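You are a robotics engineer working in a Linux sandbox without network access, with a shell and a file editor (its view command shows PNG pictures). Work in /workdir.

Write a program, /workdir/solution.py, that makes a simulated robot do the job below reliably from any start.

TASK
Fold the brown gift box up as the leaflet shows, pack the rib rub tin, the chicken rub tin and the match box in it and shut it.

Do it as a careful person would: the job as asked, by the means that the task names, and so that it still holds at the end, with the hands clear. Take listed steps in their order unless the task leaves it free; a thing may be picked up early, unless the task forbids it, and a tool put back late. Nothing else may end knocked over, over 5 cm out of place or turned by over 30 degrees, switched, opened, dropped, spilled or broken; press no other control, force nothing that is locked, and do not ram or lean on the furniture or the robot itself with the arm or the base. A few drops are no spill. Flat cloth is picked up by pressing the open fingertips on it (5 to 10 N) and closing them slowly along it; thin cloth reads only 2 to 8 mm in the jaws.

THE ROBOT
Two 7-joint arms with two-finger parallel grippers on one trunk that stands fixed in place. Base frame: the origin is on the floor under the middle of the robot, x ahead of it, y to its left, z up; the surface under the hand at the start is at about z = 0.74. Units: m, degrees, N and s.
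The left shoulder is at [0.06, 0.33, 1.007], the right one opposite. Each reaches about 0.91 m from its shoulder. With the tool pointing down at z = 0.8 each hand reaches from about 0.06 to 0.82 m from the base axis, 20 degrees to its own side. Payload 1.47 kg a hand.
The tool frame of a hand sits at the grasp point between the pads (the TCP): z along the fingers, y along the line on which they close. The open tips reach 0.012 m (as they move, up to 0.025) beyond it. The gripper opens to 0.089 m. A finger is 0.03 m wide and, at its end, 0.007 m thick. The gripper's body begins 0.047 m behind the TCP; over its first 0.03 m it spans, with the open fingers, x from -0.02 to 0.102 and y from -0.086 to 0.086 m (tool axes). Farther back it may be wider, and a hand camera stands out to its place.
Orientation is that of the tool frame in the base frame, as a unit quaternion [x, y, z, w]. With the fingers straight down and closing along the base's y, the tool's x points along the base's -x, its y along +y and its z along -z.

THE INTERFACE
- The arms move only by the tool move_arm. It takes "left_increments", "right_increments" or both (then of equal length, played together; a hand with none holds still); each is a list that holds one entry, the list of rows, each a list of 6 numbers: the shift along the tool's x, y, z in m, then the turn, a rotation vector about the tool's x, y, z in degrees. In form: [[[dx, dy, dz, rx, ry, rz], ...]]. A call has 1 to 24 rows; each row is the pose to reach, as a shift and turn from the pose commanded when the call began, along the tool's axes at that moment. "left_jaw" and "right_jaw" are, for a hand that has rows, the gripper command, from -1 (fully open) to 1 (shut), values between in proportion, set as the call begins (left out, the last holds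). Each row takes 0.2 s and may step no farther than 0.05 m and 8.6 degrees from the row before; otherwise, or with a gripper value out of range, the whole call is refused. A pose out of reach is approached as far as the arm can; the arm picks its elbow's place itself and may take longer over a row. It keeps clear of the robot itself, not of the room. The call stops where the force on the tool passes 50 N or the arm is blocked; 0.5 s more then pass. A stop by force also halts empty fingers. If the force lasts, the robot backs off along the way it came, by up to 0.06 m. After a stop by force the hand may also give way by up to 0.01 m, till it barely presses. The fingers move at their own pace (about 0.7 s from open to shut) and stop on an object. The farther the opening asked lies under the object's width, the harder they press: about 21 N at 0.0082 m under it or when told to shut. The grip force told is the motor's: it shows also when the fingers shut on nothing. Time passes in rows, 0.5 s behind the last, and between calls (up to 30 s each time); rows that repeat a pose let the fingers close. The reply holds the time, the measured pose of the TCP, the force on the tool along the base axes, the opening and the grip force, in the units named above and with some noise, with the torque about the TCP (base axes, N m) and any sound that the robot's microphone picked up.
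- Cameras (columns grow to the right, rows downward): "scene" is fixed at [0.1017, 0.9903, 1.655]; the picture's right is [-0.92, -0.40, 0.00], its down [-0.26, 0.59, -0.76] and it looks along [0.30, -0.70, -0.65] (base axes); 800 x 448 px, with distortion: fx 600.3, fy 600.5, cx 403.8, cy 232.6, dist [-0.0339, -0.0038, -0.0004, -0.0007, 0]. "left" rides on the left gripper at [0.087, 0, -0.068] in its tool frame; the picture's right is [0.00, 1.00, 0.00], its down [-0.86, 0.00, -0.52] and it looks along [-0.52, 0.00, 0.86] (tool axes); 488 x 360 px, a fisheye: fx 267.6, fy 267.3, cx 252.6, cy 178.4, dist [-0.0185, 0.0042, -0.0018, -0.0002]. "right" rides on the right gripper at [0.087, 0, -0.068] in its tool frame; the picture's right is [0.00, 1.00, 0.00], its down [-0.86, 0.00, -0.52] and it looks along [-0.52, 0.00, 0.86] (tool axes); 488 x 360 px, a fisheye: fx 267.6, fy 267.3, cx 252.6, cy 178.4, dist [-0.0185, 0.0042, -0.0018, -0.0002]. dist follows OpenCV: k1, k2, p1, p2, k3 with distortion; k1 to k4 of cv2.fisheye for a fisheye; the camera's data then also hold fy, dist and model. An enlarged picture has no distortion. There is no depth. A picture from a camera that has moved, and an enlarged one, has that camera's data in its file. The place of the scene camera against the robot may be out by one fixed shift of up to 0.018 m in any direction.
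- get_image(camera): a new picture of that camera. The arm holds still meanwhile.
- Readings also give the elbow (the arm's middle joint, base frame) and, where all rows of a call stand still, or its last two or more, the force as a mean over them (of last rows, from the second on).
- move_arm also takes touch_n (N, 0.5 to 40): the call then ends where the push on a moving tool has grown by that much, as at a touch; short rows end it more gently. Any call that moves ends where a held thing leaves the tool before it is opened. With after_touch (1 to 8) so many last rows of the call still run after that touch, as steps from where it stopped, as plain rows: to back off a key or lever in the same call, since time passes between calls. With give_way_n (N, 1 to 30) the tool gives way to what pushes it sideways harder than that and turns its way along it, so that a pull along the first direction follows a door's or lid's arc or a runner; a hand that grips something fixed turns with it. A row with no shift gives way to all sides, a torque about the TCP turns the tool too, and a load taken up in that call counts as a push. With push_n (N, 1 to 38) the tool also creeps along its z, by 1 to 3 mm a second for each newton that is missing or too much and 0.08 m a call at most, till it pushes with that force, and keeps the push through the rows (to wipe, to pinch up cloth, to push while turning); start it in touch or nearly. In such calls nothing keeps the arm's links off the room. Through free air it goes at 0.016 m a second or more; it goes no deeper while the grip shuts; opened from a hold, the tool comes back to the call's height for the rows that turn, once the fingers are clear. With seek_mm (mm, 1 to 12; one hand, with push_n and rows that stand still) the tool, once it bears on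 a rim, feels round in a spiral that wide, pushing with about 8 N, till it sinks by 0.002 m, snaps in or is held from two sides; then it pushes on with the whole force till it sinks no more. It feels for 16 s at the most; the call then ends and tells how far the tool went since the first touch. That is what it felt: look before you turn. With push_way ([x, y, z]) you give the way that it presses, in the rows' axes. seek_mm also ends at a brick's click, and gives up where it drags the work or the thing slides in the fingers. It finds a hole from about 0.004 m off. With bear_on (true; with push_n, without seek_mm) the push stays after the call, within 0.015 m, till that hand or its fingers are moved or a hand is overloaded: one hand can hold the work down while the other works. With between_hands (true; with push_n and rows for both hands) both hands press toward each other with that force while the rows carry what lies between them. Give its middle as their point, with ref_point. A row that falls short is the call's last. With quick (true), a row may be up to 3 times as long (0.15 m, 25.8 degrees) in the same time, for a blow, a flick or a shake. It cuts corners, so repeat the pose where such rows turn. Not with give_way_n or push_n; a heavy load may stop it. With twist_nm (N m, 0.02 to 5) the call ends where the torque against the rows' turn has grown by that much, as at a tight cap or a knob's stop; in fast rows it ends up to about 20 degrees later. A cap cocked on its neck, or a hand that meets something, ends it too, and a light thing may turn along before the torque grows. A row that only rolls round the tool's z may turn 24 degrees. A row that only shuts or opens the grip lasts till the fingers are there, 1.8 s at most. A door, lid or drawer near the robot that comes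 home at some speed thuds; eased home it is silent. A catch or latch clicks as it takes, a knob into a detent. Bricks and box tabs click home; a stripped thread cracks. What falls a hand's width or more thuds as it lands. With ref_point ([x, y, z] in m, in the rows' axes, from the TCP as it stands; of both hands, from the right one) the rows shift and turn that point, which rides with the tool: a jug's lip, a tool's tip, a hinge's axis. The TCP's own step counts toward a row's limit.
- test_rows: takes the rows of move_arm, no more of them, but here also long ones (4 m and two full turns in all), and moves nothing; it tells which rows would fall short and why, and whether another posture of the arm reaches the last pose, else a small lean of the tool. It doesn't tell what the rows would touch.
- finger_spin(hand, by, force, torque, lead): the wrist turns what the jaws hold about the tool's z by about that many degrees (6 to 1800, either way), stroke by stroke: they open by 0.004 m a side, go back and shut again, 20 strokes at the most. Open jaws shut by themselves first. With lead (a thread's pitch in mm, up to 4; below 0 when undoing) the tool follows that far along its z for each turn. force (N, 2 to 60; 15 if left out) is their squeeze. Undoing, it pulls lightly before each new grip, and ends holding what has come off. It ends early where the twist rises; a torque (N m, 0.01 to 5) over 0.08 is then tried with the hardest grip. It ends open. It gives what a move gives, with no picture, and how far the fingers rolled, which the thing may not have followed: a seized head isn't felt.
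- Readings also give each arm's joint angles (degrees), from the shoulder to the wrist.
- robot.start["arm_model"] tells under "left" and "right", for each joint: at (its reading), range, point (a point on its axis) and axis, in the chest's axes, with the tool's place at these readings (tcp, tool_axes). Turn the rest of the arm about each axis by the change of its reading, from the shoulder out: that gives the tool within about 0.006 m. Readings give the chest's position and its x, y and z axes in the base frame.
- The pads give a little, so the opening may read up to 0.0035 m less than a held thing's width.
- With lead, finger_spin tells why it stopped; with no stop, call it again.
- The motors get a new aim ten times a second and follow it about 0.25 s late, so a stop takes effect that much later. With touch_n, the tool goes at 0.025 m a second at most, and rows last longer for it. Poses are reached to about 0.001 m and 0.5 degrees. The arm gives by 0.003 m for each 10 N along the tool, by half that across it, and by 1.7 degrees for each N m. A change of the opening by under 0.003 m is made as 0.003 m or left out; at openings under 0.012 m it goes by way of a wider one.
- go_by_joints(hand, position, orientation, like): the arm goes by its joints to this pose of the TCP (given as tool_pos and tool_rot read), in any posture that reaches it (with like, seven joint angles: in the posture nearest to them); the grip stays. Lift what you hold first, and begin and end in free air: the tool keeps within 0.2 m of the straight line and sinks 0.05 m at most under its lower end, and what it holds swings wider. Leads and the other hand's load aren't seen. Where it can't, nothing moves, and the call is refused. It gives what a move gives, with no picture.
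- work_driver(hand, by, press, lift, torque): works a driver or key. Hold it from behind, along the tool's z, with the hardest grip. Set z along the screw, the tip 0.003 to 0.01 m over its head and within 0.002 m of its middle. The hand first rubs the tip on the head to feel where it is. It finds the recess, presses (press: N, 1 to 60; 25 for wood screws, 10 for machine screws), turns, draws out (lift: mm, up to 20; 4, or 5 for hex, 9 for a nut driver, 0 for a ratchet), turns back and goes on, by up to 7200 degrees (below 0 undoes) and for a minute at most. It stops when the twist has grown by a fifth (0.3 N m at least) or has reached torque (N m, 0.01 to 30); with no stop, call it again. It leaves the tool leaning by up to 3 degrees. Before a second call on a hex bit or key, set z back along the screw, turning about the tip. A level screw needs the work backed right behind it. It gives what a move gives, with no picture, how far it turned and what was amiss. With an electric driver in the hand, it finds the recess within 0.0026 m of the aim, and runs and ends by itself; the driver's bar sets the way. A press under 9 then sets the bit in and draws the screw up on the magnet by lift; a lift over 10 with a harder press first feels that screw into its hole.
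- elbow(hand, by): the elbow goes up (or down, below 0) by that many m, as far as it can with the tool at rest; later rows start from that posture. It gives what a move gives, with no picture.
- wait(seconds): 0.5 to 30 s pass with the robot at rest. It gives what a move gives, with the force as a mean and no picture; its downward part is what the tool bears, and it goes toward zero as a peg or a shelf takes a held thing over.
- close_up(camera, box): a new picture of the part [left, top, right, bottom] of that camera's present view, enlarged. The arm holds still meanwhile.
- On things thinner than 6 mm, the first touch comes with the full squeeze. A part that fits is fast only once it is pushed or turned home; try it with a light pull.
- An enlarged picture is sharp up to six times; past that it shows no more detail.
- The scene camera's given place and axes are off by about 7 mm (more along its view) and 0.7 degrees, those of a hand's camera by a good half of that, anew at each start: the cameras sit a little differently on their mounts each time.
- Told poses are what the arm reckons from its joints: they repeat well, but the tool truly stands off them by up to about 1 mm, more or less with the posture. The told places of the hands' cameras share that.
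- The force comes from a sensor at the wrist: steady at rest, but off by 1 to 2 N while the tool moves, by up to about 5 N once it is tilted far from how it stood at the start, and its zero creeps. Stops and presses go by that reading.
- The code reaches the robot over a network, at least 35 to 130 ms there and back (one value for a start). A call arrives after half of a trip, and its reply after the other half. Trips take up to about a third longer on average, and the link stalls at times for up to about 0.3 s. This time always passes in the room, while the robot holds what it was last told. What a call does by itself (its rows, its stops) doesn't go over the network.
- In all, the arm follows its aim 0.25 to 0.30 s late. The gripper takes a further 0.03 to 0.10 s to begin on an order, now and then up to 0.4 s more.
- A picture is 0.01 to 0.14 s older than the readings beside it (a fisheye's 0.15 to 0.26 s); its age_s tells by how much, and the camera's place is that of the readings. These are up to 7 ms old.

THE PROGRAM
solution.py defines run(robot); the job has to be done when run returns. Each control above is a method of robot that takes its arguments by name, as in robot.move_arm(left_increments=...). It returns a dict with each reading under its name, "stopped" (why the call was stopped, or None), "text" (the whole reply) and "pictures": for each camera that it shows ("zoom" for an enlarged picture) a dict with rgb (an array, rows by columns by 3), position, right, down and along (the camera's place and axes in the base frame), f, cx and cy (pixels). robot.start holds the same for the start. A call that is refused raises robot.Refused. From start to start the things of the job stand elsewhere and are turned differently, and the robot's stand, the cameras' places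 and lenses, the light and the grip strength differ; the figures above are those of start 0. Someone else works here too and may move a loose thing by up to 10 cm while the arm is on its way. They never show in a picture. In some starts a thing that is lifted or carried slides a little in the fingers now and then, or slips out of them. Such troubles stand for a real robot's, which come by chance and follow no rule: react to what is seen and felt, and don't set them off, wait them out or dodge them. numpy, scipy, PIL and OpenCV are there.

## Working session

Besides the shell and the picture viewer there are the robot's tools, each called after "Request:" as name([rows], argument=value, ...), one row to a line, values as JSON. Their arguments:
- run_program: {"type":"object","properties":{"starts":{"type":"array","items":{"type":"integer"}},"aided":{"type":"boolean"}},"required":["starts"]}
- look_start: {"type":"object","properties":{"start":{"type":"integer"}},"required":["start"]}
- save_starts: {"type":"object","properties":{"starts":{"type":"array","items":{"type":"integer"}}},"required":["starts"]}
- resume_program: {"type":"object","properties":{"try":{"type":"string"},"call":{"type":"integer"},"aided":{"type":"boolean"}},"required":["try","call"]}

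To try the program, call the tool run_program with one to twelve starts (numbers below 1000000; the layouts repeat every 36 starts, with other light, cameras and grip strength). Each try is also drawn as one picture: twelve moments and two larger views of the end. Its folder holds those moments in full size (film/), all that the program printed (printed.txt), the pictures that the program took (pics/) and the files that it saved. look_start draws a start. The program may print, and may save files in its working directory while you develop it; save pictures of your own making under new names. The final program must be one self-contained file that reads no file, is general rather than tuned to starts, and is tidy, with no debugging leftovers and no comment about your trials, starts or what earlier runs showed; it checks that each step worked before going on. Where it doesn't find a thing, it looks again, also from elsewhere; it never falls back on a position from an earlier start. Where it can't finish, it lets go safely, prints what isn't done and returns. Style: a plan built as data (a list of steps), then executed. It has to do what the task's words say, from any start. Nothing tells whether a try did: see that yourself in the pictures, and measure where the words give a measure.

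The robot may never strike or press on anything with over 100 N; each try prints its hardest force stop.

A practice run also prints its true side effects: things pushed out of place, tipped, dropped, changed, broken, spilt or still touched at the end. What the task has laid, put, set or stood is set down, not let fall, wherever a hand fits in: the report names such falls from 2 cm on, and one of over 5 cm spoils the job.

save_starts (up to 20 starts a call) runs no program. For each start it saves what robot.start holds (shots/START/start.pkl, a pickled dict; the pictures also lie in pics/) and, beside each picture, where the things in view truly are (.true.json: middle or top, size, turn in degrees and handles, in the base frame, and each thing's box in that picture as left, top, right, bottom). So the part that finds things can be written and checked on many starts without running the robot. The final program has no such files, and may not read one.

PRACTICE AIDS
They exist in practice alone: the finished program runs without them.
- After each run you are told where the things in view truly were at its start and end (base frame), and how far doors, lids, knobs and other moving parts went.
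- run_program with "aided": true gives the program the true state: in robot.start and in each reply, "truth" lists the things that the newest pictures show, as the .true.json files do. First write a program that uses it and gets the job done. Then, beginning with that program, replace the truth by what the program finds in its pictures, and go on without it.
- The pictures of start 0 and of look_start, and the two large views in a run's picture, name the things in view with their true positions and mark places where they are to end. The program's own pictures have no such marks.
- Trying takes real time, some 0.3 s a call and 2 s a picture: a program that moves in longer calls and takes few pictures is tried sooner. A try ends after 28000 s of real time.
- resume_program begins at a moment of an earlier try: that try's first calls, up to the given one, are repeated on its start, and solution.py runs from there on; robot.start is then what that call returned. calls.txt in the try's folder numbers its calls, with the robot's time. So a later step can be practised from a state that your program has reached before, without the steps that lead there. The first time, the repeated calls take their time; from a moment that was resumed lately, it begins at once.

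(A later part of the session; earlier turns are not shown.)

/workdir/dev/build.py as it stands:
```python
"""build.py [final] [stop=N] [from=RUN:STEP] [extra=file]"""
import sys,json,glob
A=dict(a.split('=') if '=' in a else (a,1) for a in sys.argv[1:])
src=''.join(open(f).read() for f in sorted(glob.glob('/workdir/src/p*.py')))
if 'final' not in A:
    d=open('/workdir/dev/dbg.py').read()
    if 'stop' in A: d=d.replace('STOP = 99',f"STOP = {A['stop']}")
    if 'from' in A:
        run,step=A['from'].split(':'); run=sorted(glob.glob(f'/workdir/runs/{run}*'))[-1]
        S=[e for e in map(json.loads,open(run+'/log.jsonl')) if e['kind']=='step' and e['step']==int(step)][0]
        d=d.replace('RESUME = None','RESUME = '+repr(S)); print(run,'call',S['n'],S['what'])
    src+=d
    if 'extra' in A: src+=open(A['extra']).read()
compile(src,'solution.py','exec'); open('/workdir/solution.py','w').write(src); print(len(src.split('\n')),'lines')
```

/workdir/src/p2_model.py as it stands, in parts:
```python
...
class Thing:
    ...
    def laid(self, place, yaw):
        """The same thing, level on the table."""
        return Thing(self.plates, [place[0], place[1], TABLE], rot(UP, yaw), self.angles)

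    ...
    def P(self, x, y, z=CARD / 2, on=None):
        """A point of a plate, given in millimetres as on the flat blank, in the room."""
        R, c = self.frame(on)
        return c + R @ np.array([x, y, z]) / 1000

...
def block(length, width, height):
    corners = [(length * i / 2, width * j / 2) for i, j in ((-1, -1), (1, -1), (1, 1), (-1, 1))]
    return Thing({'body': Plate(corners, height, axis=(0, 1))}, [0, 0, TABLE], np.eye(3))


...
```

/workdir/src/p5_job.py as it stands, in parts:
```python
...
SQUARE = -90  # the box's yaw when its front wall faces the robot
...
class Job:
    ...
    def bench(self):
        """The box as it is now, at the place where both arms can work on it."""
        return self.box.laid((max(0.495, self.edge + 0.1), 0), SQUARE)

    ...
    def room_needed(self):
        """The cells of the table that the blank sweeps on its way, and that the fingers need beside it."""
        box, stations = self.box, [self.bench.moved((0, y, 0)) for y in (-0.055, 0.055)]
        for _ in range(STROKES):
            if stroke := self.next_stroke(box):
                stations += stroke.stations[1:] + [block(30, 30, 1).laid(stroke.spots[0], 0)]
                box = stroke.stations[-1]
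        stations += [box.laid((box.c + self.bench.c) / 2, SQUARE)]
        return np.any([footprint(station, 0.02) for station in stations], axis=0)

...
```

View /tmp/a.png

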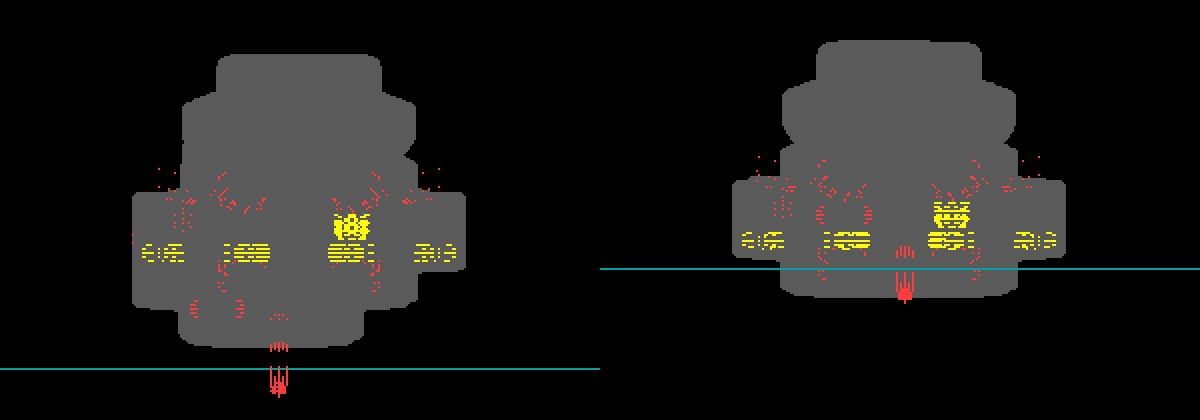

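```bash
cd /workdir && python3 dev/plan.py 2>&1 | tail -4 | cut -c1-250; python3 - <<'E'
def edit(p,pairs):
    s=open(p).read()
    for a,b in pairs:
        assert s.count(a)==1,(a,s.count(a)); s=s.replace(a,b)
    open(p,'w').write(s)
edit('src/p5_job.py',[
("""        stations += [box.laid((box.c + self.bench.c) / 2, SQUARE)]
""","""        stations += [box.laid((box.c + self.bench.c) / 2, SQUARE), block(600, 90, 1).laid(self.bench.P(0, 95), SQUARE)]
"""),("and that the fingers need beside it.","and that the hands need beside it.")])
E
cat dev/plan.py | cut -c1-260; python3 dev/plan.py 2>&1 | tail -40 | cut -c1-200
```

```text
32 0.26 [0.56 0.03] -16 d90/10 R-50 R-15 R-9 d110/10 d53/10 | 5.4 6 | c109 m103 0.23s
33 0.38 [0.53 0.09] -100 L10 d49/10 | 2.0 2 | r91 c204 0.04s
34 0.22 [ 0.42 -0.03] 159 R30 R30 L30 R21 d25/10 | 6.0 8 | m231 0.28s
35 0.32 [ 0.5  -0.01] -65 R-15 R-10 d49/10 | 3.2 4 | c156 m119 0.09s
"""Checks the planner of the strokes on all layouts, with errors."""
import sys,json,glob,pickle,time
for f in ('p1_base','p2_model','p3_see','p4_arms','p5_job'): exec(open(f'/workdir/src/{f}.py').read())
rng=np.random.default_rng(0)
def layout(s):
    T={}
    for f in glob.glob(f'/workdir/shots/{s}/pics/*.true.json'):
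        d=json.load(open(f)); d=d.values() if isinstance(d,dict) else d
        for t in d:
            for u in (t if isinstance(t,list) else [t]):
                if isinstance(u,dict) and 'name' in u: T[u['name']]=u
    return T
def edge_of(s):
    p=pickle.load(open(f'/workdir/shots/{s}/start.pkl','rb'))['pictures']['scene']; A=np.column_stack([p[a] for a in ('right','down','along')])
    r=(GRID-p['position'])@A; u=r[...,:2]/r[...,2:]; q=(u**2).sum(-1,keepdims=True); u=u*(1+p['dist'][0]*q)*p['f']+(p['cx'],p['cy'])
    L=np.log(sample(p['rgb'].astype(np.float32),u)+4); t=L[...,::2]-L[...,1:2]; m=(np.abs(t-(-0.38,0.03))<0.2).all(-1)
    m=cv2.medianBlur(m.astype(np.uint8),5)[:,np.abs(GRID[0,:,1])<0.5]; return max(0.22,round(np.percentile(m.argmax(0)[m.any(0)],30)*CELL,2))
def job_of(s):
    T=layout(s); j=Job.__new__(Job); j.edge=edge_of(s); b=T['brown gift box']; j.box=BLANK.laid(b['centre'],b['yaw'])
    j.items={n:block(*ITEMS[n][1:]).laid(T[n]['centre'],T[n]['yaw']) for n in ITEMS if n in T}; return j
def play(j,noise):
    box=j.box; out=[]
    for i in range(25):
        try: st=j.next_stroke(box)
        except Failed: return out+['NOROOM']*30
        if not st: return out
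        a=st.stations[-1]; turn=wrap(a.yaw-box.yaw); d=a.P(0,55,0)-box.P(0,55,0)
        out.append((f'{nearer_hand(st.spots)[0].upper()}{turn:.0f}' if st.force==3 else f'd{np.linalg.norm(d)*1000:.0f}'+f'/{np.linalg.norm(st.lean)*100:.0f}'+('' if ease(st.spots+st.lean)>-0.011 else f'!{ease(st.spots+st.lean)*1000:.0f}')))
        if noise: turn=turn*rng.uniform(.8,1.2)+(st.force!=3)*rng.normal()*np.linalg.norm(d)*25; d=d*rng.uniform(.8,1.2)+rng.normal(size=3)*(1,1,0)*0.08*np.linalg.norm(d)
        box=box.swung((0,55,0),UP,turn).moved(d)
    return out+['FAIL']
if __name__=='__main__':
    for s in range(36):
        j=job_of(s); t=time.time(); need=j.room_needed(); t=time.time()-t; N=[len(play(j,1)) for _ in range(5)]; mv=[]
        for n in j.items:
            if (footprint(j.items[n])&need).any():
                try: sp=j.free_spot(n,need); mv.append(f'{n[0]}{np.linalg.norm(sp-j.items[n].c)*1000:.0f}'); j.items[n]=j.items[n].laid(sp,j.items[n].yaw)
                except Failed: mv.append(n[0]+'NONE')
        print(s,j.edge,j.box.P(0,55)[:2].round(2),round(j.box.yaw),' '.join(play(j,0)),'|',round(np.mean(N),1),max(N),'|',*mv,f'{t:.2f}s')
0 0.28 [ 0.52 -0.04] -140 L50 d106/10 | 2.4 3 | r98 m90 0.08s
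1 0.28 [0.49 0.01] -80 R-10 d64/10 | 2.2 3 | r155 m97 0.04s
2 0.31 [ 0.56 -0.05] -152 d42/10 L50 R12 d33/10 | 3.8 5 | m206 0.19s
3 0.35 [ 0.48 -0.06] -87 d110/10 d31/10 | 1.2 2 | m216 0.01s
4 0.27 [0.56 0.08] -55 d95/10 R-35 d34/10 | 3.2 4 | r207 c96 0.16s
5 0.38 [0.58 0.04] -82 R-8 d24/10 | 1.2 2 | r70 0.04s
6 0.27 [ 0.58 -0.03] -157 d90/10 L50 R17 d32/10 | 4.6 7 | c58 0.22s
7 0.35 [0.44 0.02] -85 L-5 d94/10 | 2.0 2 | r148 c71 m70 0.04s
8 0.28 [ 0.52 -0.09] -65 d67/10 R-25 d56/10 | 3.0 3 | m104 0.11s
9 0.27 [ 0.43 -0.02] -84 R-6 d110/10 | 2.4 4 | c126 m163 0.04s
10 0.38 [ 0.61 -0.11] -21 d42/5 R-50 L-15 d68/10 | 4.4 5 | m267 0.22s
11 0.27 [0.47 0.13] -92 d53/10 | 1.0 1 | r120 c238 0.01s
12 0.32 [ 0.54 -0.05] -94 d110/10 | 1.8 2 | c67 0.01s
13 0.27 [0.51 0.06] -120 d42/10 L30 | 2.6 3 | r151 c118 0.12s
14 0.28 [0.52 0.1 ] -99 d30/10 L9 d22/10 | 2.6 3 | c245 0.07s
15 0.37 [0.55 0.07] -58 R-32 d48/10 | 2.4 3 | r155 c284 0.09s
16 0.38 [0.59 0.12] -140 L50 d109/10 | 3.2 4 | r161 c324 m104 0.09s
17 0.27 [0.48 0.1 ] -98 L8 d31/10 | 2.0 2 | r199 c156 0.04s
18 0.38 [ 0.61 -0.05] 56 d30/0 R-50 L-30 R-30 L-36 d37/10 | 6.2 7 | m166 0.40s
19 0.42 [0.63 0.01] 51 R-30 d67/10 R-15 d30/2 L-30 R-50 L-16 d48/10 | 6.8 8 | r119 m189 0.50s
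20 0.32 [ 0.58 -0.07] -69 d67/10 R-21 d54/10 | 3.0 3 | m202 0.12s
21 0.26 [ 0.47 -0.04] -71 R-15 d110/10 d47/10 | 3.6 4 | c151 m216 0.07s
22 0.23 [ 0.47 -0.05] -104 d110/8 R14 d38/8 | 3.2 4 | c178 0.07s
23 0.22 [ 0.51 -0.04] 137 d85/10 L15 R30 d30/10 R30 L30 L28 d86/10 | 8.4 10 | c148 m143 0.48s
24 0.27 [ 0.5  -0.01] 39 R-30 L-30 L-30 R-30 R-9 d110/10 d50/10 | 7.4 9 | c102 m75 0.34s
25 0.32 [0.56 0.07] -128 d30/10 L38 d27/10 | 3.4 4 | r165 0.16s
26 0.23 [ 0.48 -0.09] -95 d110/10 R5 d95/8 | 3.2 4 | c76 m172 0.07s
27 0.22 [ 0.42 -0.  ] -99 R9 d101/5 | 2.6 3 | c194 m134 0.04s
28 0.22 [0.47 0.11] -76 d60/8 R-14 d17/10 | 3.0 3 | r188 c167 0.07s
29 0.22 [0.39 0.  ] -90 d110/10 | 1.6 2 | c175 m78 0.01s
30 0.22 [0.46 0.02] -128 d30/10 L38 d83/10 | 4.2 5 | c124 m143 0.16s
31 0.32 [0.57 0.03] -61 d67/10 R-29 d44/10 | 3.4 4 | r194 c69 m138 0.11s
32 0.26 [0.56 0.03] -16 d90/10 R-50 R-15 R-9 d110/10 d53/10 | 5.4 6 | c109 m103 0.23s
33 0.38 [0.53 0.09] -100 L10 d49/10 | 2.0 2 | r91 c279 0.04s
34 0.22 [ 0.42 -0.03] 159 R30 R30 L30 R21 d25/10 | 6.0 8 | m231 0.29s
35 0.32 [ 0.5  -0.01] -65 R-15 R-10 d49/10 | 3.2 4 | c234 m119 0.10s
```

```bash
cd /workdir && python3 dev/build.py && cp -r src /tmp/src_ctx10
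```

```text
1542 lines
```

Request:
run_program(starts=[120,121,122,124,125,127,128,129,130,133,134,135], aided=true)

```text
start 120: the program ran to its end; ended at 549 s after 321 calls; force stops 0; side effects: none; picture: runs/053_start120/film.png
truly, at the start (base frame, m): brown gift box middle [0.487, -0.042, 0.741], turned -94.0 degrees; rib rub tin middle [0.479, -0.463, 0.748], turned 100.0 degrees; brown gift box inside top [0.491, -0.043, 0.743], turned -94.0 degrees; chicken rub tin middle [0.592, -0.363, 0.748], turned 80.0 degrees; match box middle [0.486, 0.392, 0.748], turned 79.0 degrees; brown gift box left outer wall middle [0.498, 0.102, 0.741], turned to 0.0 degrees (shut 90.0, open 0.0); brown gift box left front ear middle [0.396, 0.1, 0.741], turned to -0.0 degrees (shut 90.0, open 0.0); brown gift box left wall top middle [0.501, 0.142, 0.741], turned to 0.0 degrees (shut 90.0, open 0.0); brown gift box left inner wall middle [0.504, 0.181, 0.741], turned to 0.0 degrees (shut 90.0, open 0.0); brown gift box left back ear middle [0.599, 0.084, 0.741], turned to 0.0 degrees (shut 90.0, open 0.0); brown gift box front wall middle [0.384, -0.034, 0.741], turned to 0.0 degrees (shut 90.0, open 0.0); brown gift box back wall middle [0.59, -0.05, 0.741], turned to -0.0 degrees (shut 90.0, open 0.0); brown gift box right front ear middle [0.375, -0.169, 0.741], turned to -0.0 degrees (shut 90.0, open 0.0); brown gift box right wall top middle [0.473, -0.227, 0.741], turned to 0.0 degrees (shut 90.0, open 0.0); brown gift box right inner wall middle [0.47, -0.266, 0.741], turned to 0.0 degrees (shut 90.0, open 0.0); brown gift box right outer wall middle [0.476, -0.187, 0.741], turned to -0.0 degrees (shut 90.0, open 0.0)
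truly, at the end (base frame, m): brown gift box left wall top middle [0.489, 0.106, 0.815], turned to 86.2 degrees (shut 90.0, open 0.0); brown gift box right wall top middle [0.499, -0.105, 0.815], turned to 86.7 degrees (shut 90.0, open 0.0); brown gift box left lid wing middle [0.49, 0.098, 0.786], turned to 89.2 degrees (shut 90.0, open 0.0); brown gift box right lid wing middle [0.499, -0.097, 0.785], turned to 89.2 degrees (shut 90.0, open 0.0); brown gift box left outer wall middle [0.489, 0.109, 0.778], turned to 89.6 degrees (shut 90.0, open 0.0); brown gift box right outer wall middle [0.499, -0.108, 0.778], turned to 89.6 degrees (shut 90.0, open 0.0); brown gift box left inner wall middle [0.489, 0.102, 0.779], turned to 93.3 degrees (shut 90.0, open 0.0); brown gift box right inner wall middle [0.499, -0.101, 0.779], turned to 92.7 degrees (shut 90.0, open 0.0); brown gift box lid middle [0.494, 0.0, 0.813], turned to 90.3 degrees (shut 90.0, open 0.0); brown gift box front wall middle [0.427, -0.003, 0.778], turned to 89.3 degrees (shut 90.0, open 0.0); brown gift box back wall middle [0.56, 0.004, 0.778], turned to 91.0 degrees (shut 90.0, open 0.0)
truly, parts that move: brown gift box left outer wall turns from 90 (shut) to 0 (open) degrees: 0 at the start, -0.2 to 90.3 on the way, 89.6 at the end; brown gift box left front ear turns from 90 (shut) to 0 (open) degrees: -0 at the start, -1 to 172 on the way, 89.6 at the end; brown gift box left wall top turns from 90 (shut) to 0 (open) degrees: 0 at the start, 0 to 99.1 on the way, 86.2 at the end; brown gift box left inner wall turns from 90 (shut) to 0 (open) degrees: 0 at the start, 0 to 109.3 on the way, 93.3 at the end; brown gift box left back ear turns from 90 (shut) to 0 (open) degrees: 0 at the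 start, -5.2 to 163.1 on the way, 89.6 at the end; brown gift box front wall turns from 90 (shut) to 0 (open) degrees: 0 at the start, 0 to 91.2 on the way, 89.3 at the end; brown gift box back wall turns from 90 (shut) to 0 (open) degrees: -0 at the start, -0 to 91.1 on the way, 91 at the end; brown gift box right front ear turns from 90 (shut) to 0 (open) degrees: -0 at the start, -1 to 172 on the way, 89.6 at the end
end 548.8

start 121: the program ran to its end; ended at 502 s after 316 calls; force stops 0; side effects: none; picture: runs/053_start121/film.png
truly, at the start (base frame, m): brown gift box middle [0.467, 0.087, 0.741], turned -120.0 degrees; rib rub tin middle [0.434, -0.283, 0.748], turned 102.0 degrees; brown gift box inside top [0.471, 0.085, 0.743], turned -120.0 degrees; chicken rub tin middle [0.584, -0.312, 0.748], turned 118.0 degrees; match box middle [0.556, 0.461, 0.748], turned 143.0 degrees; brown gift box left front ear middle [0.446, 0.255, 0.741], turned to -0.0 degrees (shut 90.0, open 0.0); brown gift box front wall middle [0.378, 0.138, 0.741], turned to 0.0 degrees (shut 90.0, open 0.0); brown gift box left outer wall middle [0.539, 0.213, 0.741], turned to 0.0 degrees (shut 90.0, open 0.0); brown gift box right inner wall middle [0.356, -0.107, 0.741], turned to 0.0 degrees (shut 90.0, open 0.0); brown gift box left wall top middle [0.559, 0.247, 0.741], turned to 0.0 degrees (shut 90.0, open 0.0); brown gift box right back ear middle [0.488, -0.081, 0.741], turned to 0.0 degrees (shut 90.0, open 0.0); brown gift box right wall top middle [0.375, -0.073, 0.741], turned to 0.0 degrees (shut 90.0, open 0.0); brown gift box right outer wall middle [0.395, -0.039, 0.741], turned to 0.0 degrees (shut 90.0, open 0.0); brown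 gift box left inner wall middle [0.579, 0.282, 0.741], turned to 0.0 degrees (shut 90.0, open 0.0); brown gift box right lid wing middle [0.583, -0.123, 0.741], turned to 0.0 degrees (shut 90.0, open 0.0); brown gift box right front ear middle [0.312, 0.02, 0.741], turned to -0.0 degrees (shut 90.0, open 0.0)
truly, at the end (base frame, m): brown gift box middle [0.522, -0.005, 0.741], turned -85.0 degrees; rib rub tin middle [0.53, -0.066, 0.751], turned -174.0 degrees; brown gift box inside top [0.526, -0.005, 0.743], turned -85.0 degrees; chicken rub tin middle [0.525, 0.001, 0.751], turned -176.0 degrees; match box middle [0.519, 0.062, 0.751], turned 4.0 degrees; brown gift box left lid wing middle [0.548, 0.097, 0.879], turned to 84.6 degrees (shut 90.0, open 0.0); brown gift box right lid wing middle [0.565, -0.1, 0.879], turned to 86.8 degrees (shut 90.0, open 0.0); brown gift box tuck flap middle [0.554, -0.002, 0.964], turned to 49.1 degrees (shut 90.0, open 0.0); brown gift box right wall top middle [0.531, -0.11, 0.815], turned to 87.2 degrees (shut 90.0, open 0.0); brown gift box left wall top middle [0.513, 0.1, 0.815], turned to 87.1 degrees (shut 90.0, open 0.0); brown gift box lid middle [0.584, 0.0, 0.879], turned to 2.1 degrees (shut 90.0, open 0.0); brown gift box right outer wall middle [0.531, -0.113, 0.778], turned to 89.6 degrees (shut 90.0, open 0.0); brown gift box left outer wall middle [0.513, 0.103, 0.778], turned to 89.6 degrees (shut 90.0, open 0.0); brown gift box right inner wall middle [0.53, -0.106, 0.779], turned to 92.3 degrees (shut 90.0, open 0.0); brown gift box left inner wall middle [0.514, 0.096, 0.779], turned to 92.3 degrees (shut 90.0, open 0.0); brown gift box front wall middle [0.456, -0.01, 0.778], turned to 90.2 degrees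 (shut 90.0, open 0.0)
truly, parts that move: brown gift box left front ear turns from 90 (shut) to 0 (open) degrees: -0 at the start, -1 to 172 on the way, 89.6 at the end; brown gift box front wall turns from 90 (shut) to 0 (open) degrees: 0 at the start, 0 to 90.9 on the way, 90.2 at the end; brown gift box left outer wall turns from 90 (shut) to 0 (open) degrees: 0 at the start, 0 to 90.3 on the way, 89.6 at the end; brown gift box right inner wall turns from 90 (shut) to 0 (open) degrees: 0 at the start, 0 to 107.8 on the way, 92.3 at the end; brown gift box left wall top turns from 90 (shut) to 0 (open) degrees: 0 at the start, 0 to 99.5 on the way, 87.1 at the end; brown gift box right back ear turns from 90 (shut) to 0 (open) degrees: 0 at the start, -1 to 169.1 on the way, 89.6 at the end; brown gift box right wall top turns from 90 (shut) to 0 (open) degrees: 0 at the start, 0 to 99.6 on the way, 87.2 at the end; brown gift box right outer wall turns from 90 (shut) to 0 (open) degrees: 0 at the start, -0.5 to 90.3 on the way, 89.6 at the end
Could not tuck the flap in: the robot refused a move (it found no way there; nothing moved).
Could not tuck the flap in: the robot refused a move (it found no way there; nothing moved).
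Could not tuck the flap in: the robot refused a move (it found no way there; nothing moved).
Could not tuck the flap in: the robot refused a move (it found no way there; nothing moved).
Could not tuck the flap in: the robot refused a move (it found no way there; nothing moved).
Could not tuck the flap in: the robot refused a move (it found no way there; nothing moved).
GAVE UP at 16

start 122: the program ran to its end; ended at 558 s after 345 calls; force stops 0; side effects: none; picture: runs/053_start122/film.png
truly, at the start (base frame, m): brown gift box middle [0.463, 0.106, 0.741], turned -99.0 degrees; rib rub tin middle [0.361, -0.317, 0.748], turned 57.0 degrees; brown gift box inside top [0.467, 0.106, 0.743], turned -99.0 degrees; chicken rub tin middle [0.37, -0.195, 0.748], turned -33.0 degrees; match box middle [0.481, 0.466, 0.748], turned 59.0 degrees; brown gift box left outer wall middle [0.487, 0.249, 0.741], turned to 0.0 degrees (shut 90.0, open 0.0); brown gift box left wall top middle [0.493, 0.289, 0.741], turned to 0.0 degrees (shut 90.0, open 0.0); brown gift box right inner wall middle [0.428, -0.115, 0.741], turned to 0.0 degrees (shut 90.0, open 0.0); brown gift box left front ear middle [0.385, 0.256, 0.741], turned to -0.0 degrees (shut 90.0, open 0.0); brown gift box left inner wall middle [0.499, 0.328, 0.741], turned to 0.0 degrees (shut 90.0, open 0.0); brown gift box right wall top middle [0.434, -0.076, 0.741], turned to 0.0 degrees (shut 90.0, open 0.0); brown gift box left back ear middle [0.585, 0.223, 0.741], turned to 0.0 degrees (shut 90.0, open 0.0); brown gift box right outer wall middle [0.44, -0.037, 0.741], turned to -0.0 degrees (shut 90.0, open 0.0); brown gift box front wall middle [0.362, 0.123, 0.741],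 turned to 0.0 degrees (shut 90.0, open 0.0); brown gift box right back ear middle [0.542, -0.043, 0.741], turned to 0.0 degrees (shut 90.0, open 0.0); brown gift box back wall middle [0.565, 0.09, 0.741], turned to -0.0 degrees (shut 90.0, open 0.0)
truly, at the end (base frame, m): brown gift box left wall top middle [0.492, 0.111, 0.815], turned to 86.5 degrees (shut 90.0, open 0.0); brown gift box right wall top middle [0.492, -0.1, 0.815], turned to 86.5 degrees (shut 90.0, open 0.0); brown gift box left lid wing middle [0.493, 0.103, 0.785], turned to 89.2 degrees (shut 90.0, open 0.0); brown gift box left outer wall middle [0.492, 0.114, 0.778], turned to 89.6 degrees (shut 90.0, open 0.0); brown gift box left inner wall middle [0.492, 0.107, 0.779], turned to 92.9 degrees (shut 90.0, open 0.0); brown gift box right outer wall middle [0.492, -0.103, 0.778], turned to 89.6 degrees (shut 90.0, open 0.0); brown gift box right inner wall middle [0.492, -0.096, 0.779], turned to 92.9 degrees (shut 90.0, open 0.0); brown gift box lid middle [0.493, 0.006, 0.812], turned to 91.1 degrees (shut 90.0, open 0.0); brown gift box front wall middle [0.425, 0.006, 0.778], turned to 89.3 degrees (shut 90.0, open 0.0)
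truly, parts that move: brown gift box left outer wall turns from 90 (shut) to 0 (open) degrees: 0 at the start, 0 to 90.3 on the way, 89.6 at the end; brown gift box left wall top turns from 90 (shut) to 0 (open) degrees: 0 at the start, -0.2 to 97.6 on the way, 86.5 at the end; brown gift box right inner wall turns from 90 (shut) to 0 (open) degrees: 0 at the start, 0 to 109.2 on the way, 92.9 at the end; brown gift box left front ear turns from 90 (shut) to 0 (open) degrees: -0 at the start, -1 to 172 on the way, 89.6 at the end; brown gift box left inner wall turns from 90 (shut) to 0 (open) degrees: 0 at the start, 0 to 108.8 on the way, 92.9 at the end; brown gift box right wall top turns from 90 (shut) to 0 (open) degrees: 0 at the start, 0 to 99.5 on the way, 86.5 at the end; brown gift box left back ear turns from 90 (shut) to 0 (open) degrees: 0 at the start, -6.8 to 164.3 on the way, 89.6 at the end; brown gift box right outer wall turns from 90 (shut) to 0 (open) degrees: -0 at the start, -0.5 to 90.3 on the way, 89.6 at the end
Could not pack the match box: the left hand lost its hold.
end 557.9

start 124: the program ran to its end; ended at 616 s after 359 calls; force stops 0; side effects: none; picture: runs/053_start124/film.png
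truly, at the start (base frame, m): brown gift box middle [0.553, 0.165, 0.741], turned -140.0 degrees; rib rub tin middle [0.526, -0.279, 0.748], turned 72.0 degrees; brown gift box inside top [0.555, 0.162, 0.743], turned -140.0 degrees; chicken rub tin middle [0.47, -0.149, 0.748], turned -178.0 degrees; match box middle [0.446, 0.414, 0.748], turned -86.0 degrees; brown gift box front wall middle [0.486, 0.244, 0.741], turned to 0.0 degrees (shut 90.0, open 0.0); brown gift box left front ear middle [0.591, 0.33, 0.741], turned to -0.0 degrees (shut 90.0, open 0.0); brown gift box right back ear middle [0.515, 0.0, 0.741], turned to 0.0 degrees (shut 90.0, open 0.0); brown gift box left outer wall middle [0.664, 0.258, 0.741], turned to 0.0 degrees (shut 90.0, open 0.0); brown gift box right front ear middle [0.384, 0.156, 0.741], turned to -0.0 degrees (shut 90.0, open 0.0); brown gift box right lid wing middle [0.589, -0.072, 0.741], turned to 0.0 degrees (shut 90.0, open 0.0); brown gift box right inner wall middle [0.381, 0.021, 0.741], turned to 0.0 degrees (shut 90.0, open 0.0); brown gift box left wall top middle [0.694, 0.284, 0.741], turned to 0.0 degrees (shut 90.0, open 0.0); brown gift box right wall top middle [0.411, 0.046, 0.741], turned to 0.0 degrees (shut 90.0, open 0.0); brown gift box right outer wall middle [0.442, 0.072, 0.741], turned to 0.0 degrees (shut 90.0, open 0.0); brown gift box left inner wall middle [0.724, 0.309, 0.741], turned to 0.0 degrees (shut 90.0, open 0.0)
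truly, at the end (base frame, m): brown gift box left wall top middle [0.491, 0.106, 0.815], turned to 85.6 degrees (shut 90.0, open 0.0); brown gift box right wall top middle [0.498, -0.104, 0.815], turned to 88.2 degrees (shut 90.0, open 0.0); brown gift box left lid wing middle [0.491, 0.098, 0.786], turned to 89.2 degrees (shut 90.0, open 0.0); brown gift box right lid wing middle [0.498, -0.097, 0.786], turned to 89.2 degrees (shut 90.0, open 0.0); brown gift box left outer wall middle [0.491, 0.109, 0.778], turned to 89.6 degrees (shut 90.0, open 0.0); brown gift box right outer wall middle [0.498, -0.108, 0.778], turned to 89.6 degrees (shut 90.0, open 0.0); brown gift box left inner wall middle [0.491, 0.102, 0.779], turned to 93.8 degrees (shut 90.0, open 0.0); brown gift box right inner wall middle [0.498, -0.101, 0.779], turned to 91.2 degrees (shut 90.0, open 0.0); brown gift box lid middle [0.495, 0.001, 0.814], turned to 89.7 degrees (shut 90.0, open 0.0); brown gift box tuck flap middle [0.43, -0.002, 0.78], turned to 89.9 degrees (shut 90.0, open 0.0); brown gift box front wall middle [0.427, -0.002, 0.778], turned to 89.3 degrees (shut 90.0, open 0.0); brown gift box back wall middle [0.56, 0.003, 0.778], turned to 91.0 degrees (shut 90.0, open 0.0)
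truly, parts that move: brown gift box front wall turns from 90 (shut) to 0 (open) degrees: 0 at the start, 0 to 91.1 on the way, 89.3 at the end; brown gift box left front ear turns from 90 (shut) to 0 (open) degrees: -0 at the start, -1 to 172 on the way, 89.6 at the end; brown gift box right back ear turns from 90 (shut) to 0 (open) degrees: 0 at the start, -1 to 169.7 on the way, 89.6 at the end; brown gift box left outer wall turns from 90 (shut) to 0 (open) degrees: 0 at the start, -0.1 to 90.3 on the way, 89.6 at the end; brown gift box right front ear turns from 90 (shut) to 0 (open) degrees: -0 at the start, -1 to 172 on the way, 89.6 at the end; brown gift box right lid wing turns from 90 (shut) to 0 (open) degrees: 0 at the start, 0 to 167.5 on the way, 89.2 at the end; brown gift box right inner wall turns from 90 (shut) to 0 (open) degrees: 0 at the start, 0 to 109.8 on the way, 91.2 at the end; brown gift box left wall top turns from 90 (shut) to 0 (open) degrees: 0 at the start, -0.1 to 98 on the way, 85.6 at the end
Could not pack the match box: the left hand lost its hold.
end 616.1

start 125: the program ran to its end; ended at 500 s after 310 calls; force stops 1, the hardest at 50 N; side effects: none; picture: runs/053_start125/film.png
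truly, at the start (base frame, m): brown gift box middle [0.43, 0.109, 0.741], turned -98.0 degrees; rib rub tin middle [0.622, -0.225, 0.748], turned 124.0 degrees; brown gift box inside top [0.434, 0.108, 0.743], turned -98.0 degrees; chicken rub tin middle [0.366, -0.256, 0.748], turned 42.0 degrees; match box middle [0.453, 0.474, 0.748], turned -131.0 degrees; brown gift box right inner wall middle [0.4, -0.114, 0.741], turned to 0.0 degrees (shut 90.0, open 0.0); brown gift box right wall top middle [0.405, -0.075, 0.741], turned to 0.0 degrees (shut 90.0, open 0.0); brown gift box right outer wall middle [0.41, -0.035, 0.741], turned to -0.0 degrees (shut 90.0, open 0.0); brown gift box left outer wall middle [0.449, 0.252, 0.741], turned to 0.0 degrees (shut 90.0, open 0.0); brown gift box right back ear middle [0.513, -0.039, 0.741], turned to 0.0 degrees (shut 90.0, open 0.0); brown gift box left wall top middle [0.454, 0.292, 0.741], turned to 0.0 degrees (shut 90.0, open 0.0); brown gift box left back ear middle [0.548, 0.229, 0.741], turned to 0.0 degrees (shut 90.0, open 0.0); brown gift box left front ear middle [0.347, 0.256, 0.741], turned to -0.0 degrees (shut 90.0, open 0.0); brown gift box left inner wall middle [0.459, 0.331, 0.741], turned to 0.0 degrees (shut 90.0, open 0.0); brown gift box back wall middle [0.532, 0.095, 0.741], turned to -0.0 degrees (shut 90.0, open 0.0); brown gift box right front ear middle [0.311, -0.012, 0.741], turned to -0.0 degrees (shut 90.0, open 0.0)
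truly, at the end (base frame, m): brown gift box middle [0.522, 0.0, 0.741], turned -86.0 degrees; rib rub tin middle [0.534, -0.066, 0.751], turned -173.0 degrees; brown gift box inside top [0.526, 0.0, 0.743], turned -86.0 degrees; chicken rub tin middle [0.527, 0.005, 0.751], turned -176.0 degrees; match box middle [0.52, 0.072, 0.751], turned -176.0 degrees; brown gift box tuck flap middle [0.555, 0.002, 0.963], turned to 51.9 degrees (shut 90.0, open 0.0); brown gift box right lid wing middle [0.564, -0.096, 0.879], turned to 86.6 degrees (shut 90.0, open 0.0); brown gift box lid middle [0.585, 0.004, 0.879], turned to 1.8 degrees (shut 90.0, open 0.0); brown gift box right wall top middle [0.53, -0.105, 0.815], turned to 86.0 degrees (shut 90.0, open 0.0); brown gift box right inner wall middle [0.53, -0.101, 0.779], turned to 93.4 degrees (shut 90.0, open 0.0); brown gift box right outer wall middle [0.53, -0.108, 0.778], turned to 89.6 degrees (shut 90.0, open 0.0); brown gift box left lid wing middle [0.55, 0.102, 0.879], turned to 84.0 degrees (shut 90.0, open 0.0); brown gift box back wall middle [0.588, 0.005, 0.778], turned to 90.7 degrees (shut 90.0, open 0.0); brown gift box front wall middle [0.456, -0.005, 0.778], turned to 90.4 degrees (shut 90.0, open 0.0); brown gift box left wall top middle [0.514, 0.105, 0.815], turned to 86.7 degrees (shut 90.0, open 0.0); brown gift box left outer wall middle [0.514, 0.108, 0.778], turned to 89.6 degrees (shut 90.0, open 0.0)
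truly, parts that move: brown gift box right inner wall turns from 90 (shut) to 0 (open) degrees: 0 at the start, 0 to 109.2 on the way, 93.4 at the end; brown gift box right wall top turns from 90 (shut) to 0 (open) degrees: 0 at the start, 0 to 99.3 on the way, 86 at the end; brown gift box right outer wall turns from 90 (shut) to 0 (open) degrees: -0 at the start, -0 to 90.3 on the way, 89.6 at the end; brown gift box left outer wall turns from 90 (shut) to 0 (open) degrees: 0 at the start, 0 to 90.3 on the way, 89.6 at the end; brown gift box right back ear turns from 90 (shut) to 0 (open) degrees: 0 at the start, -0.9 to 172 on the way, 89.6 at the end; brown gift box left wall top turns from 90 (shut) to 0 (open) degrees: 0 at the start, 0 to 99.2 on the way, 86.7 at the end; brown gift box left back ear turns from 90 (shut) to 0 (open) degrees: 0 at the start, -5.2 to 164.5 on the way, 89.6 at the end; brown gift box left front ear turns from 90 (shut) to 0 (open) degrees: -0 at the start, -1 to 172 on the way, 89.6 at the end
Could not tuck the flap in: the arm was stopped (right hand): the force on the tool passed its limit at 50 N (the readings are from after the stop); the commanded pose is now the measured one.
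Could not tuck the flap in: the arm was at the end of its reach.
Could not tuck the flap in: the arm was at the end of its reach.
Could not tuck the flap in: the arm was at the end of its reach.
Could not tuck the flap in: the arm was at the end of its reach.
Could not tuck the flap in: the arm was at the end of its reach.
GAVE UP at 16

start 127: the program ran to its end; ended at 763 s after 427 calls; force stops 0; side effects: none; picture: runs/053_start127/film.png
truly, at the start (base frame, m): brown gift box middle [0.669, -0.027, 0.741], turned 51.0 degrees; rib rub tin middle [0.474, -0.326, 0.748], turned 133.0 degrees; brown gift box inside top [0.666, -0.025, 0.743], turned 51.0 degrees; chicken rub tin middle [0.701, -0.397, 0.748], turned 96.0 degrees; match box middle [0.729, 0.322, 0.748], turned -70.0 degrees; brown gift box tuck flap middle [0.434, 0.162, 0.741], turned to -0.0 degrees (shut 90.0, open 0.0); brown gift box lid middle [0.51, 0.101, 0.741], turned to -0.0 degrees (shut 90.0, open 0.0); brown gift box left lid wing middle [0.431, 0.004, 0.741], turned to 0.0 degrees (shut 90.0, open 0.0); brown gift box right lid wing middle [0.587, 0.198, 0.741], turned to 0.0 degrees (shut 90.0, open 0.0); brown gift box left inner wall middle [0.529, -0.202, 0.741], turned to 0.0 degrees (shut 90.0, open 0.0); brown gift box left wall top middle [0.553, -0.171, 0.741], turned to 0.0 degrees (shut 90.0, open 0.0); brown gift box back wall middle [0.589, 0.037, 0.741], turned to -0.0 degrees (shut 90.0, open 0.0); brown gift box left back ear middle [0.505, -0.069, 0.741], turned to 0.0 degrees (shut 90.0, open 0.0); brown gift box left outer wall middle [0.578, -0.14, 0.741], turned to 0.0 degrees (shut 90.0, open 0.0); brown gift box right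 back ear middle [0.675, 0.142, 0.741], turned to 0.0 degrees (shut 90.0, open 0.0); brown gift box left front ear middle [0.664, -0.196, 0.741], turned to -0.0 degrees (shut 90.0, open 0.0)
truly, at the end (base frame, m): brown gift box right wall top middle [0.512, -0.107, 0.815], turned to 86.4 degrees (shut 90.0, open 0.0); brown gift box left wall top middle [0.514, 0.103, 0.815], turned to 86.8 degrees (shut 90.0, open 0.0); brown gift box right lid wing middle [0.512, -0.1, 0.786], turned to 89.2 degrees (shut 90.0, open 0.0); brown gift box left lid wing middle [0.514, 0.095, 0.786], turned to 89.2 degrees (shut 90.0, open 0.0); brown gift box right outer wall middle [0.512, -0.111, 0.778], turned to 89.6 degrees (shut 90.0, open 0.0); brown gift box left outer wall middle [0.514, 0.106, 0.778], turned to 89.6 degrees (shut 90.0, open 0.0); brown gift box right inner wall middle [0.512, -0.104, 0.779], turned to 93.0 degrees (shut 90.0, open 0.0); brown gift box left inner wall middle [0.514, 0.099, 0.779], turned to 92.6 degrees (shut 90.0, open 0.0); brown gift box lid middle [0.513, -0.002, 0.814], turned to 89.6 degrees (shut 90.0, open 0.0); brown gift box front wall middle [0.446, -0.001, 0.778], turned to 89.3 degrees (shut 90.0, open 0.0)
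truly, parts that move: brown gift box tuck flap turns from 90 (shut) to 0 (open) degrees: -0 at the start, -0.6 to 107.1 on the way, 90.1 at the end; brown gift box lid turns from 90 (shut) to 0 (open) degrees: -0 at the start, -5.6 to 89.6 on the way, 89.6 at the end; brown gift box left lid wing turns from 90 (shut) to 0 (open) degrees: 0 at the start, 0 to 162.6 on the way, 89.2 at the end; brown gift box right lid wing turns from 90 (shut) to 0 (open) degrees: 0 at the start, 0 to 164.9 on the way, 89.2 at the end; brown gift box left inner wall turns from 90 (shut) to 0 (open) degrees: 0 at the start, 0 to 109 on the way, 92.6 at the end; brown gift box left wall top turns from 90 (shut) to 0 (open) degrees: 0 at the start, 0 to 99 on the way, 86.8 at the end; brown gift box back wall turns from 90 (shut) to 0 (open) degrees: -0 at the start, -0 to 91.1 on the way, 91 at the end; brown gift box left back ear turns from 90 (shut) to 0 (open) degrees: 0 at the start, -4.3 to 164.9 on the way, 89.6 at the end
Could not raise the back wall: the right hand lost its hold.
end 762.8

start 128: the program ran to its end; ended at 524 s after 315 calls; force stops 0; side effects: none; picture: runs/053_start128/film.png
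truly, at the start (base frame, m): brown gift box middle [0.524, -0.086, 0.741], turned -69.0 degrees; rib rub tin middle [0.479, -0.416, 0.748], turned -34.0 degrees; brown gift box inside top [0.528, -0.085, 0.743], turned -69.0 degrees; chicken rub tin middle [0.677, -0.383, 0.748], turned -3.0 degrees; match box middle [0.565, 0.23, 0.748], turned -167.0 degrees; brown gift box right front ear middle [0.478, -0.249, 0.741], turned to -0.0 degrees (shut 90.0, open 0.0); brown gift box left inner wall middle [0.445, 0.123, 0.741], turned to 0.0 degrees (shut 90.0, open 0.0); brown gift box left wall top middle [0.459, 0.086, 0.741], turned to 0.0 degrees (shut 90.0, open 0.0); brown gift box left front ear middle [0.381, 0.004, 0.741], turned to -0.0 degrees (shut 90.0, open 0.0); brown gift box left outer wall middle [0.473, 0.049, 0.741], turned to 0.0 degrees (shut 90.0, open 0.0); brown gift box right wall top middle [0.59, -0.259, 0.741], turned to 0.0 degrees (shut 90.0, open 0.0); brown gift box right inner wall middle [0.604, -0.296, 0.741], turned to 0.0 degrees (shut 90.0, open 0.0); brown gift box right outer wall middle [0.576, -0.222, 0.741], turned to -0.0 degrees (shut 90.0, open 0.0); brown gift box front wall middle [0.428, -0.123, 0.741], turned to 0.0 degrees (shut 90.0, open 0.0); brown gift box left back ear middle [0.571, 0.076, 0.741], turned to 0.0 degrees (shut 90.0, open 0.0); brown gift box right back ear middle [0.668, -0.176, 0.741], turned to 0.0 degrees (shut 90.0, open 0.0)
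truly, at the end (base frame, m): brown gift box middle [0.522, -0.006, 0.741], turned -85.0 degrees; rib rub tin middle [0.536, -0.073, 0.751], turned 7.0 degrees; brown gift box inside top [0.526, -0.005, 0.743], turned -85.0 degrees; chicken rub tin middle [0.526, -0.001, 0.751], turned -175.0 degrees; match box middle [0.522, 0.066, 0.751], turned 3.0 degrees; brown gift box left lid wing middle [0.548, 0.096, 0.878], turned to 85.1 degrees (shut 90.0, open 0.0); brown gift box right lid wing middle [0.564, -0.101, 0.879], turned to 86.9 degrees (shut 90.0, open 0.0); brown gift box tuck flap middle [0.553, -0.003, 0.964], turned to 50.2 degrees (shut 90.0, open 0.0); brown gift box right wall top middle [0.53, -0.11, 0.815], turned to 87.2 degrees (shut 90.0, open 0.0); brown gift box left wall top middle [0.513, 0.099, 0.815], turned to 87.2 degrees (shut 90.0, open 0.0); brown gift box lid middle [0.583, -0.001, 0.879], turned to 2.4 degrees (shut 90.0, open 0.0); brown gift box right outer wall middle [0.53, -0.114, 0.778], turned to 89.6 degrees (shut 90.0, open 0.0); brown gift box left outer wall middle [0.513, 0.103, 0.778], turned to 89.6 degrees (shut 90.0, open 0.0); brown gift box right inner wall middle [0.53, -0.107, 0.779], turned to 92.3 degrees (shut 90.0, open 0.0); brown gift box left inner wall middle [0.513, 0.096, 0.779], turned to 92.2 degrees (shut 90.0, open 0.0); brown gift box front wall middle [0.455, -0.011, 0.778], turned to 90.1 degrees (shut 90.0, open 0.0)
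truly, parts that move: brown gift box right front ear turns from 90 (shut) to 0 (open) degrees: -0 at the start, -1 to 172 on the way, 89.6 at the end; brown gift box left inner wall turns from 90 (shut) to 0 (open) degrees: 0 at the start, 0 to 109.3 on the way, 92.2 at the end; brown gift box left wall top turns from 90 (shut) to 0 (open) degrees: 0 at the start, 0 to 99.5 on the way, 87.2 at the end; brown gift box left front ear turns from 90 (shut) to 0 (open) degrees: -0 at the start, -1 to 172 on the way, 89.6 at the end; brown gift box left outer wall turns from 90 (shut) to 0 (open) degrees: 0 at the start, 0 to 90.3 on the way, 89.6 at the end; brown gift box right wall top turns from 90 (shut) to 0 (open) degrees: 0 at the start, 0 to 99.3 on the way, 87.2 at the end; brown gift box right inner wall turns from 90 (shut) to 0 (open) degrees: 0 at the start, 0 to 109.7 on the way, 92.3 at the end; brown gift box right outer wall turns from 90 (shut) to 0 (open) degrees: -0 at the start, -0 to 90.3 on the way, 89.6 at the end
Could not tuck the flap in: the robot refused a move (it found no way there; nothing moved).
Could not tuck the flap in: the robot refused a move (it found no way there; nothing moved).
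Could not tuck the flap in: the robot refused a move (it found no way there; nothing moved).
Could not tuck the flap in: the robot refused a move (it found no way there; nothing moved).
Could not tuck the flap in: the robot refused a move (it found no way there; nothing moved).
Could not tuck the flap in: the robot refused a move (it found no way there; nothing moved).
GAVE UP at 16

start 129: the program ran to its end; ended at 551 s after 322 calls; force stops 0; side effects: none; picture: runs/053_start129/film.png
truly, at the start (base frame, m): brown gift box middle [0.413, -0.058, 0.741], turned -71.0 degrees; rib rub tin middle [0.401, -0.451, 0.748], turned -87.0 degrees; brown gift box inside top [0.417, -0.057, 0.743], turned -71.0 degrees; chicken rub tin middle [0.671, -0.283, 0.748], turned -127.0 degrees; match box middle [0.427, 0.243, 0.748], turned 161.0 degrees; brown gift box right inner wall middle [0.488, -0.27, 0.741], turned to 0.0 degrees (shut 90.0, open 0.0); brown gift box right wall top middle [0.474, -0.233, 0.741], turned to 0.0 degrees (shut 90.0, open 0.0); brown gift box left back ear middle [0.464, 0.103, 0.741], turned to 0.0 degrees (shut 90.0, open 0.0); brown gift box right outer wall middle [0.461, -0.195, 0.741], turned to -0.0 degrees (shut 90.0, open 0.0); brown gift box right front ear middle [0.362, -0.219, 0.741], turned to -0.0 degrees (shut 90.0, open 0.0); brown gift box left lid wing middle [0.565, 0.127, 0.741], turned to 0.0 degrees (shut 90.0, open 0.0); brown gift box left outer wall middle [0.365, 0.079, 0.741], turned to 0.0 degrees (shut 90.0, open 0.0); brown gift box left wall top middle [0.352, 0.116, 0.741], turned to 0.0 degrees (shut 90.0, open 0.0); brown gift box back wall middle [0.511, -0.024, 0.741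], turned to -0.0 degrees (shut 90.0, open 0.0); brown gift box left inner wall middle [0.339, 0.153, 0.741], turned to 0.0 degrees (shut 90.0, open 0.0); brown gift box right back ear middle [0.554, -0.152, 0.741], turned to 0.0 degrees (shut 90.0, open 0.0)
truly, at the end (base frame, m): brown gift box left wall top middle [0.492, 0.107, 0.815], turned to 86.9 degrees (shut 90.0, open 0.0); brown gift box right wall top middle [0.499, -0.103, 0.815], turned to 87.6 degrees (shut 90.0, open 0.0); brown gift box left lid wing middle [0.492, 0.099, 0.786], turned to 89.2 degrees (shut 90.0, open 0.0); brown gift box left outer wall middle [0.492, 0.11, 0.778], turned to 89.6 degrees (shut 90.0, open 0.0); brown gift box right lid wing middle [0.499, -0.095, 0.786], turned to 89.2 degrees (shut 90.0, open 0.0); brown gift box right outer wall middle [0.499, -0.107, 0.778], turned to 89.6 degrees (shut 90.0, open 0.0); brown gift box left inner wall middle [0.492, 0.103, 0.779], turned to 92.5 degrees (shut 90.0, open 0.0); brown gift box right inner wall middle [0.499, -0.099, 0.779], turned to 91.9 degrees (shut 90.0, open 0.0); brown gift box lid middle [0.496, 0.002, 0.813], turned to 90.1 degrees (shut 90.0, open 0.0); brown gift box tuck flap middle [0.432, 0.0, 0.779], turned to 89.6 degrees (shut 90.0, open 0.0); brown gift box front wall middle [0.429, 0.0, 0.778], turned to 89.3 degrees (shut 90.0, open 0.0); brown gift box back wall middle [0.562, 0.004, 0.778], turned to 91.0 degrees (shut 90.0, open 0.0)
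truly, parts that move: brown gift box right inner wall turns from 90 (shut) to 0 (open) degrees: 0 at the start, 0 to 109.4 on the way, 91.9 at the end; brown gift box right wall top turns from 90 (shut) to 0 (open) degrees: 0 at the start, 0 to 99.4 on the way, 87.6 at the end; brown gift box left back ear turns from 90 (shut) to 0 (open) degrees: 0 at the start, -6.7 to 163.4 on the way, 89.6 at the end; brown gift box right outer wall turns from 90 (shut) to 0 (open) degrees: -0 at the start, -0 to 90.3 on the way, 89.6 at the end; brown gift box right front ear turns from 90 (shut) to 0 (open) degrees: -0 at the start, -1 to 172 on the way, 89.6 at the end; brown gift box left lid wing turns from 90 (shut) to 0 (open) degrees: 0 at the start, -0.7 to 167.9 on the way, 89.2 at the end; brown gift box left outer wall turns from 90 (shut) to 0 (open) degrees: 0 at the start, 0 to 90.3 on the way, 89.6 at the end; brown gift box left wall top turns from 90 (shut) to 0 (open) degrees: 0 at the start, 0 to 99.3 on the way, 86.9 at the end
end 550.3

start 130: the program ran to its end; ended at 534 s after 320 calls; force stops 0; side effects: none; picture: runs/053_start130/film.png
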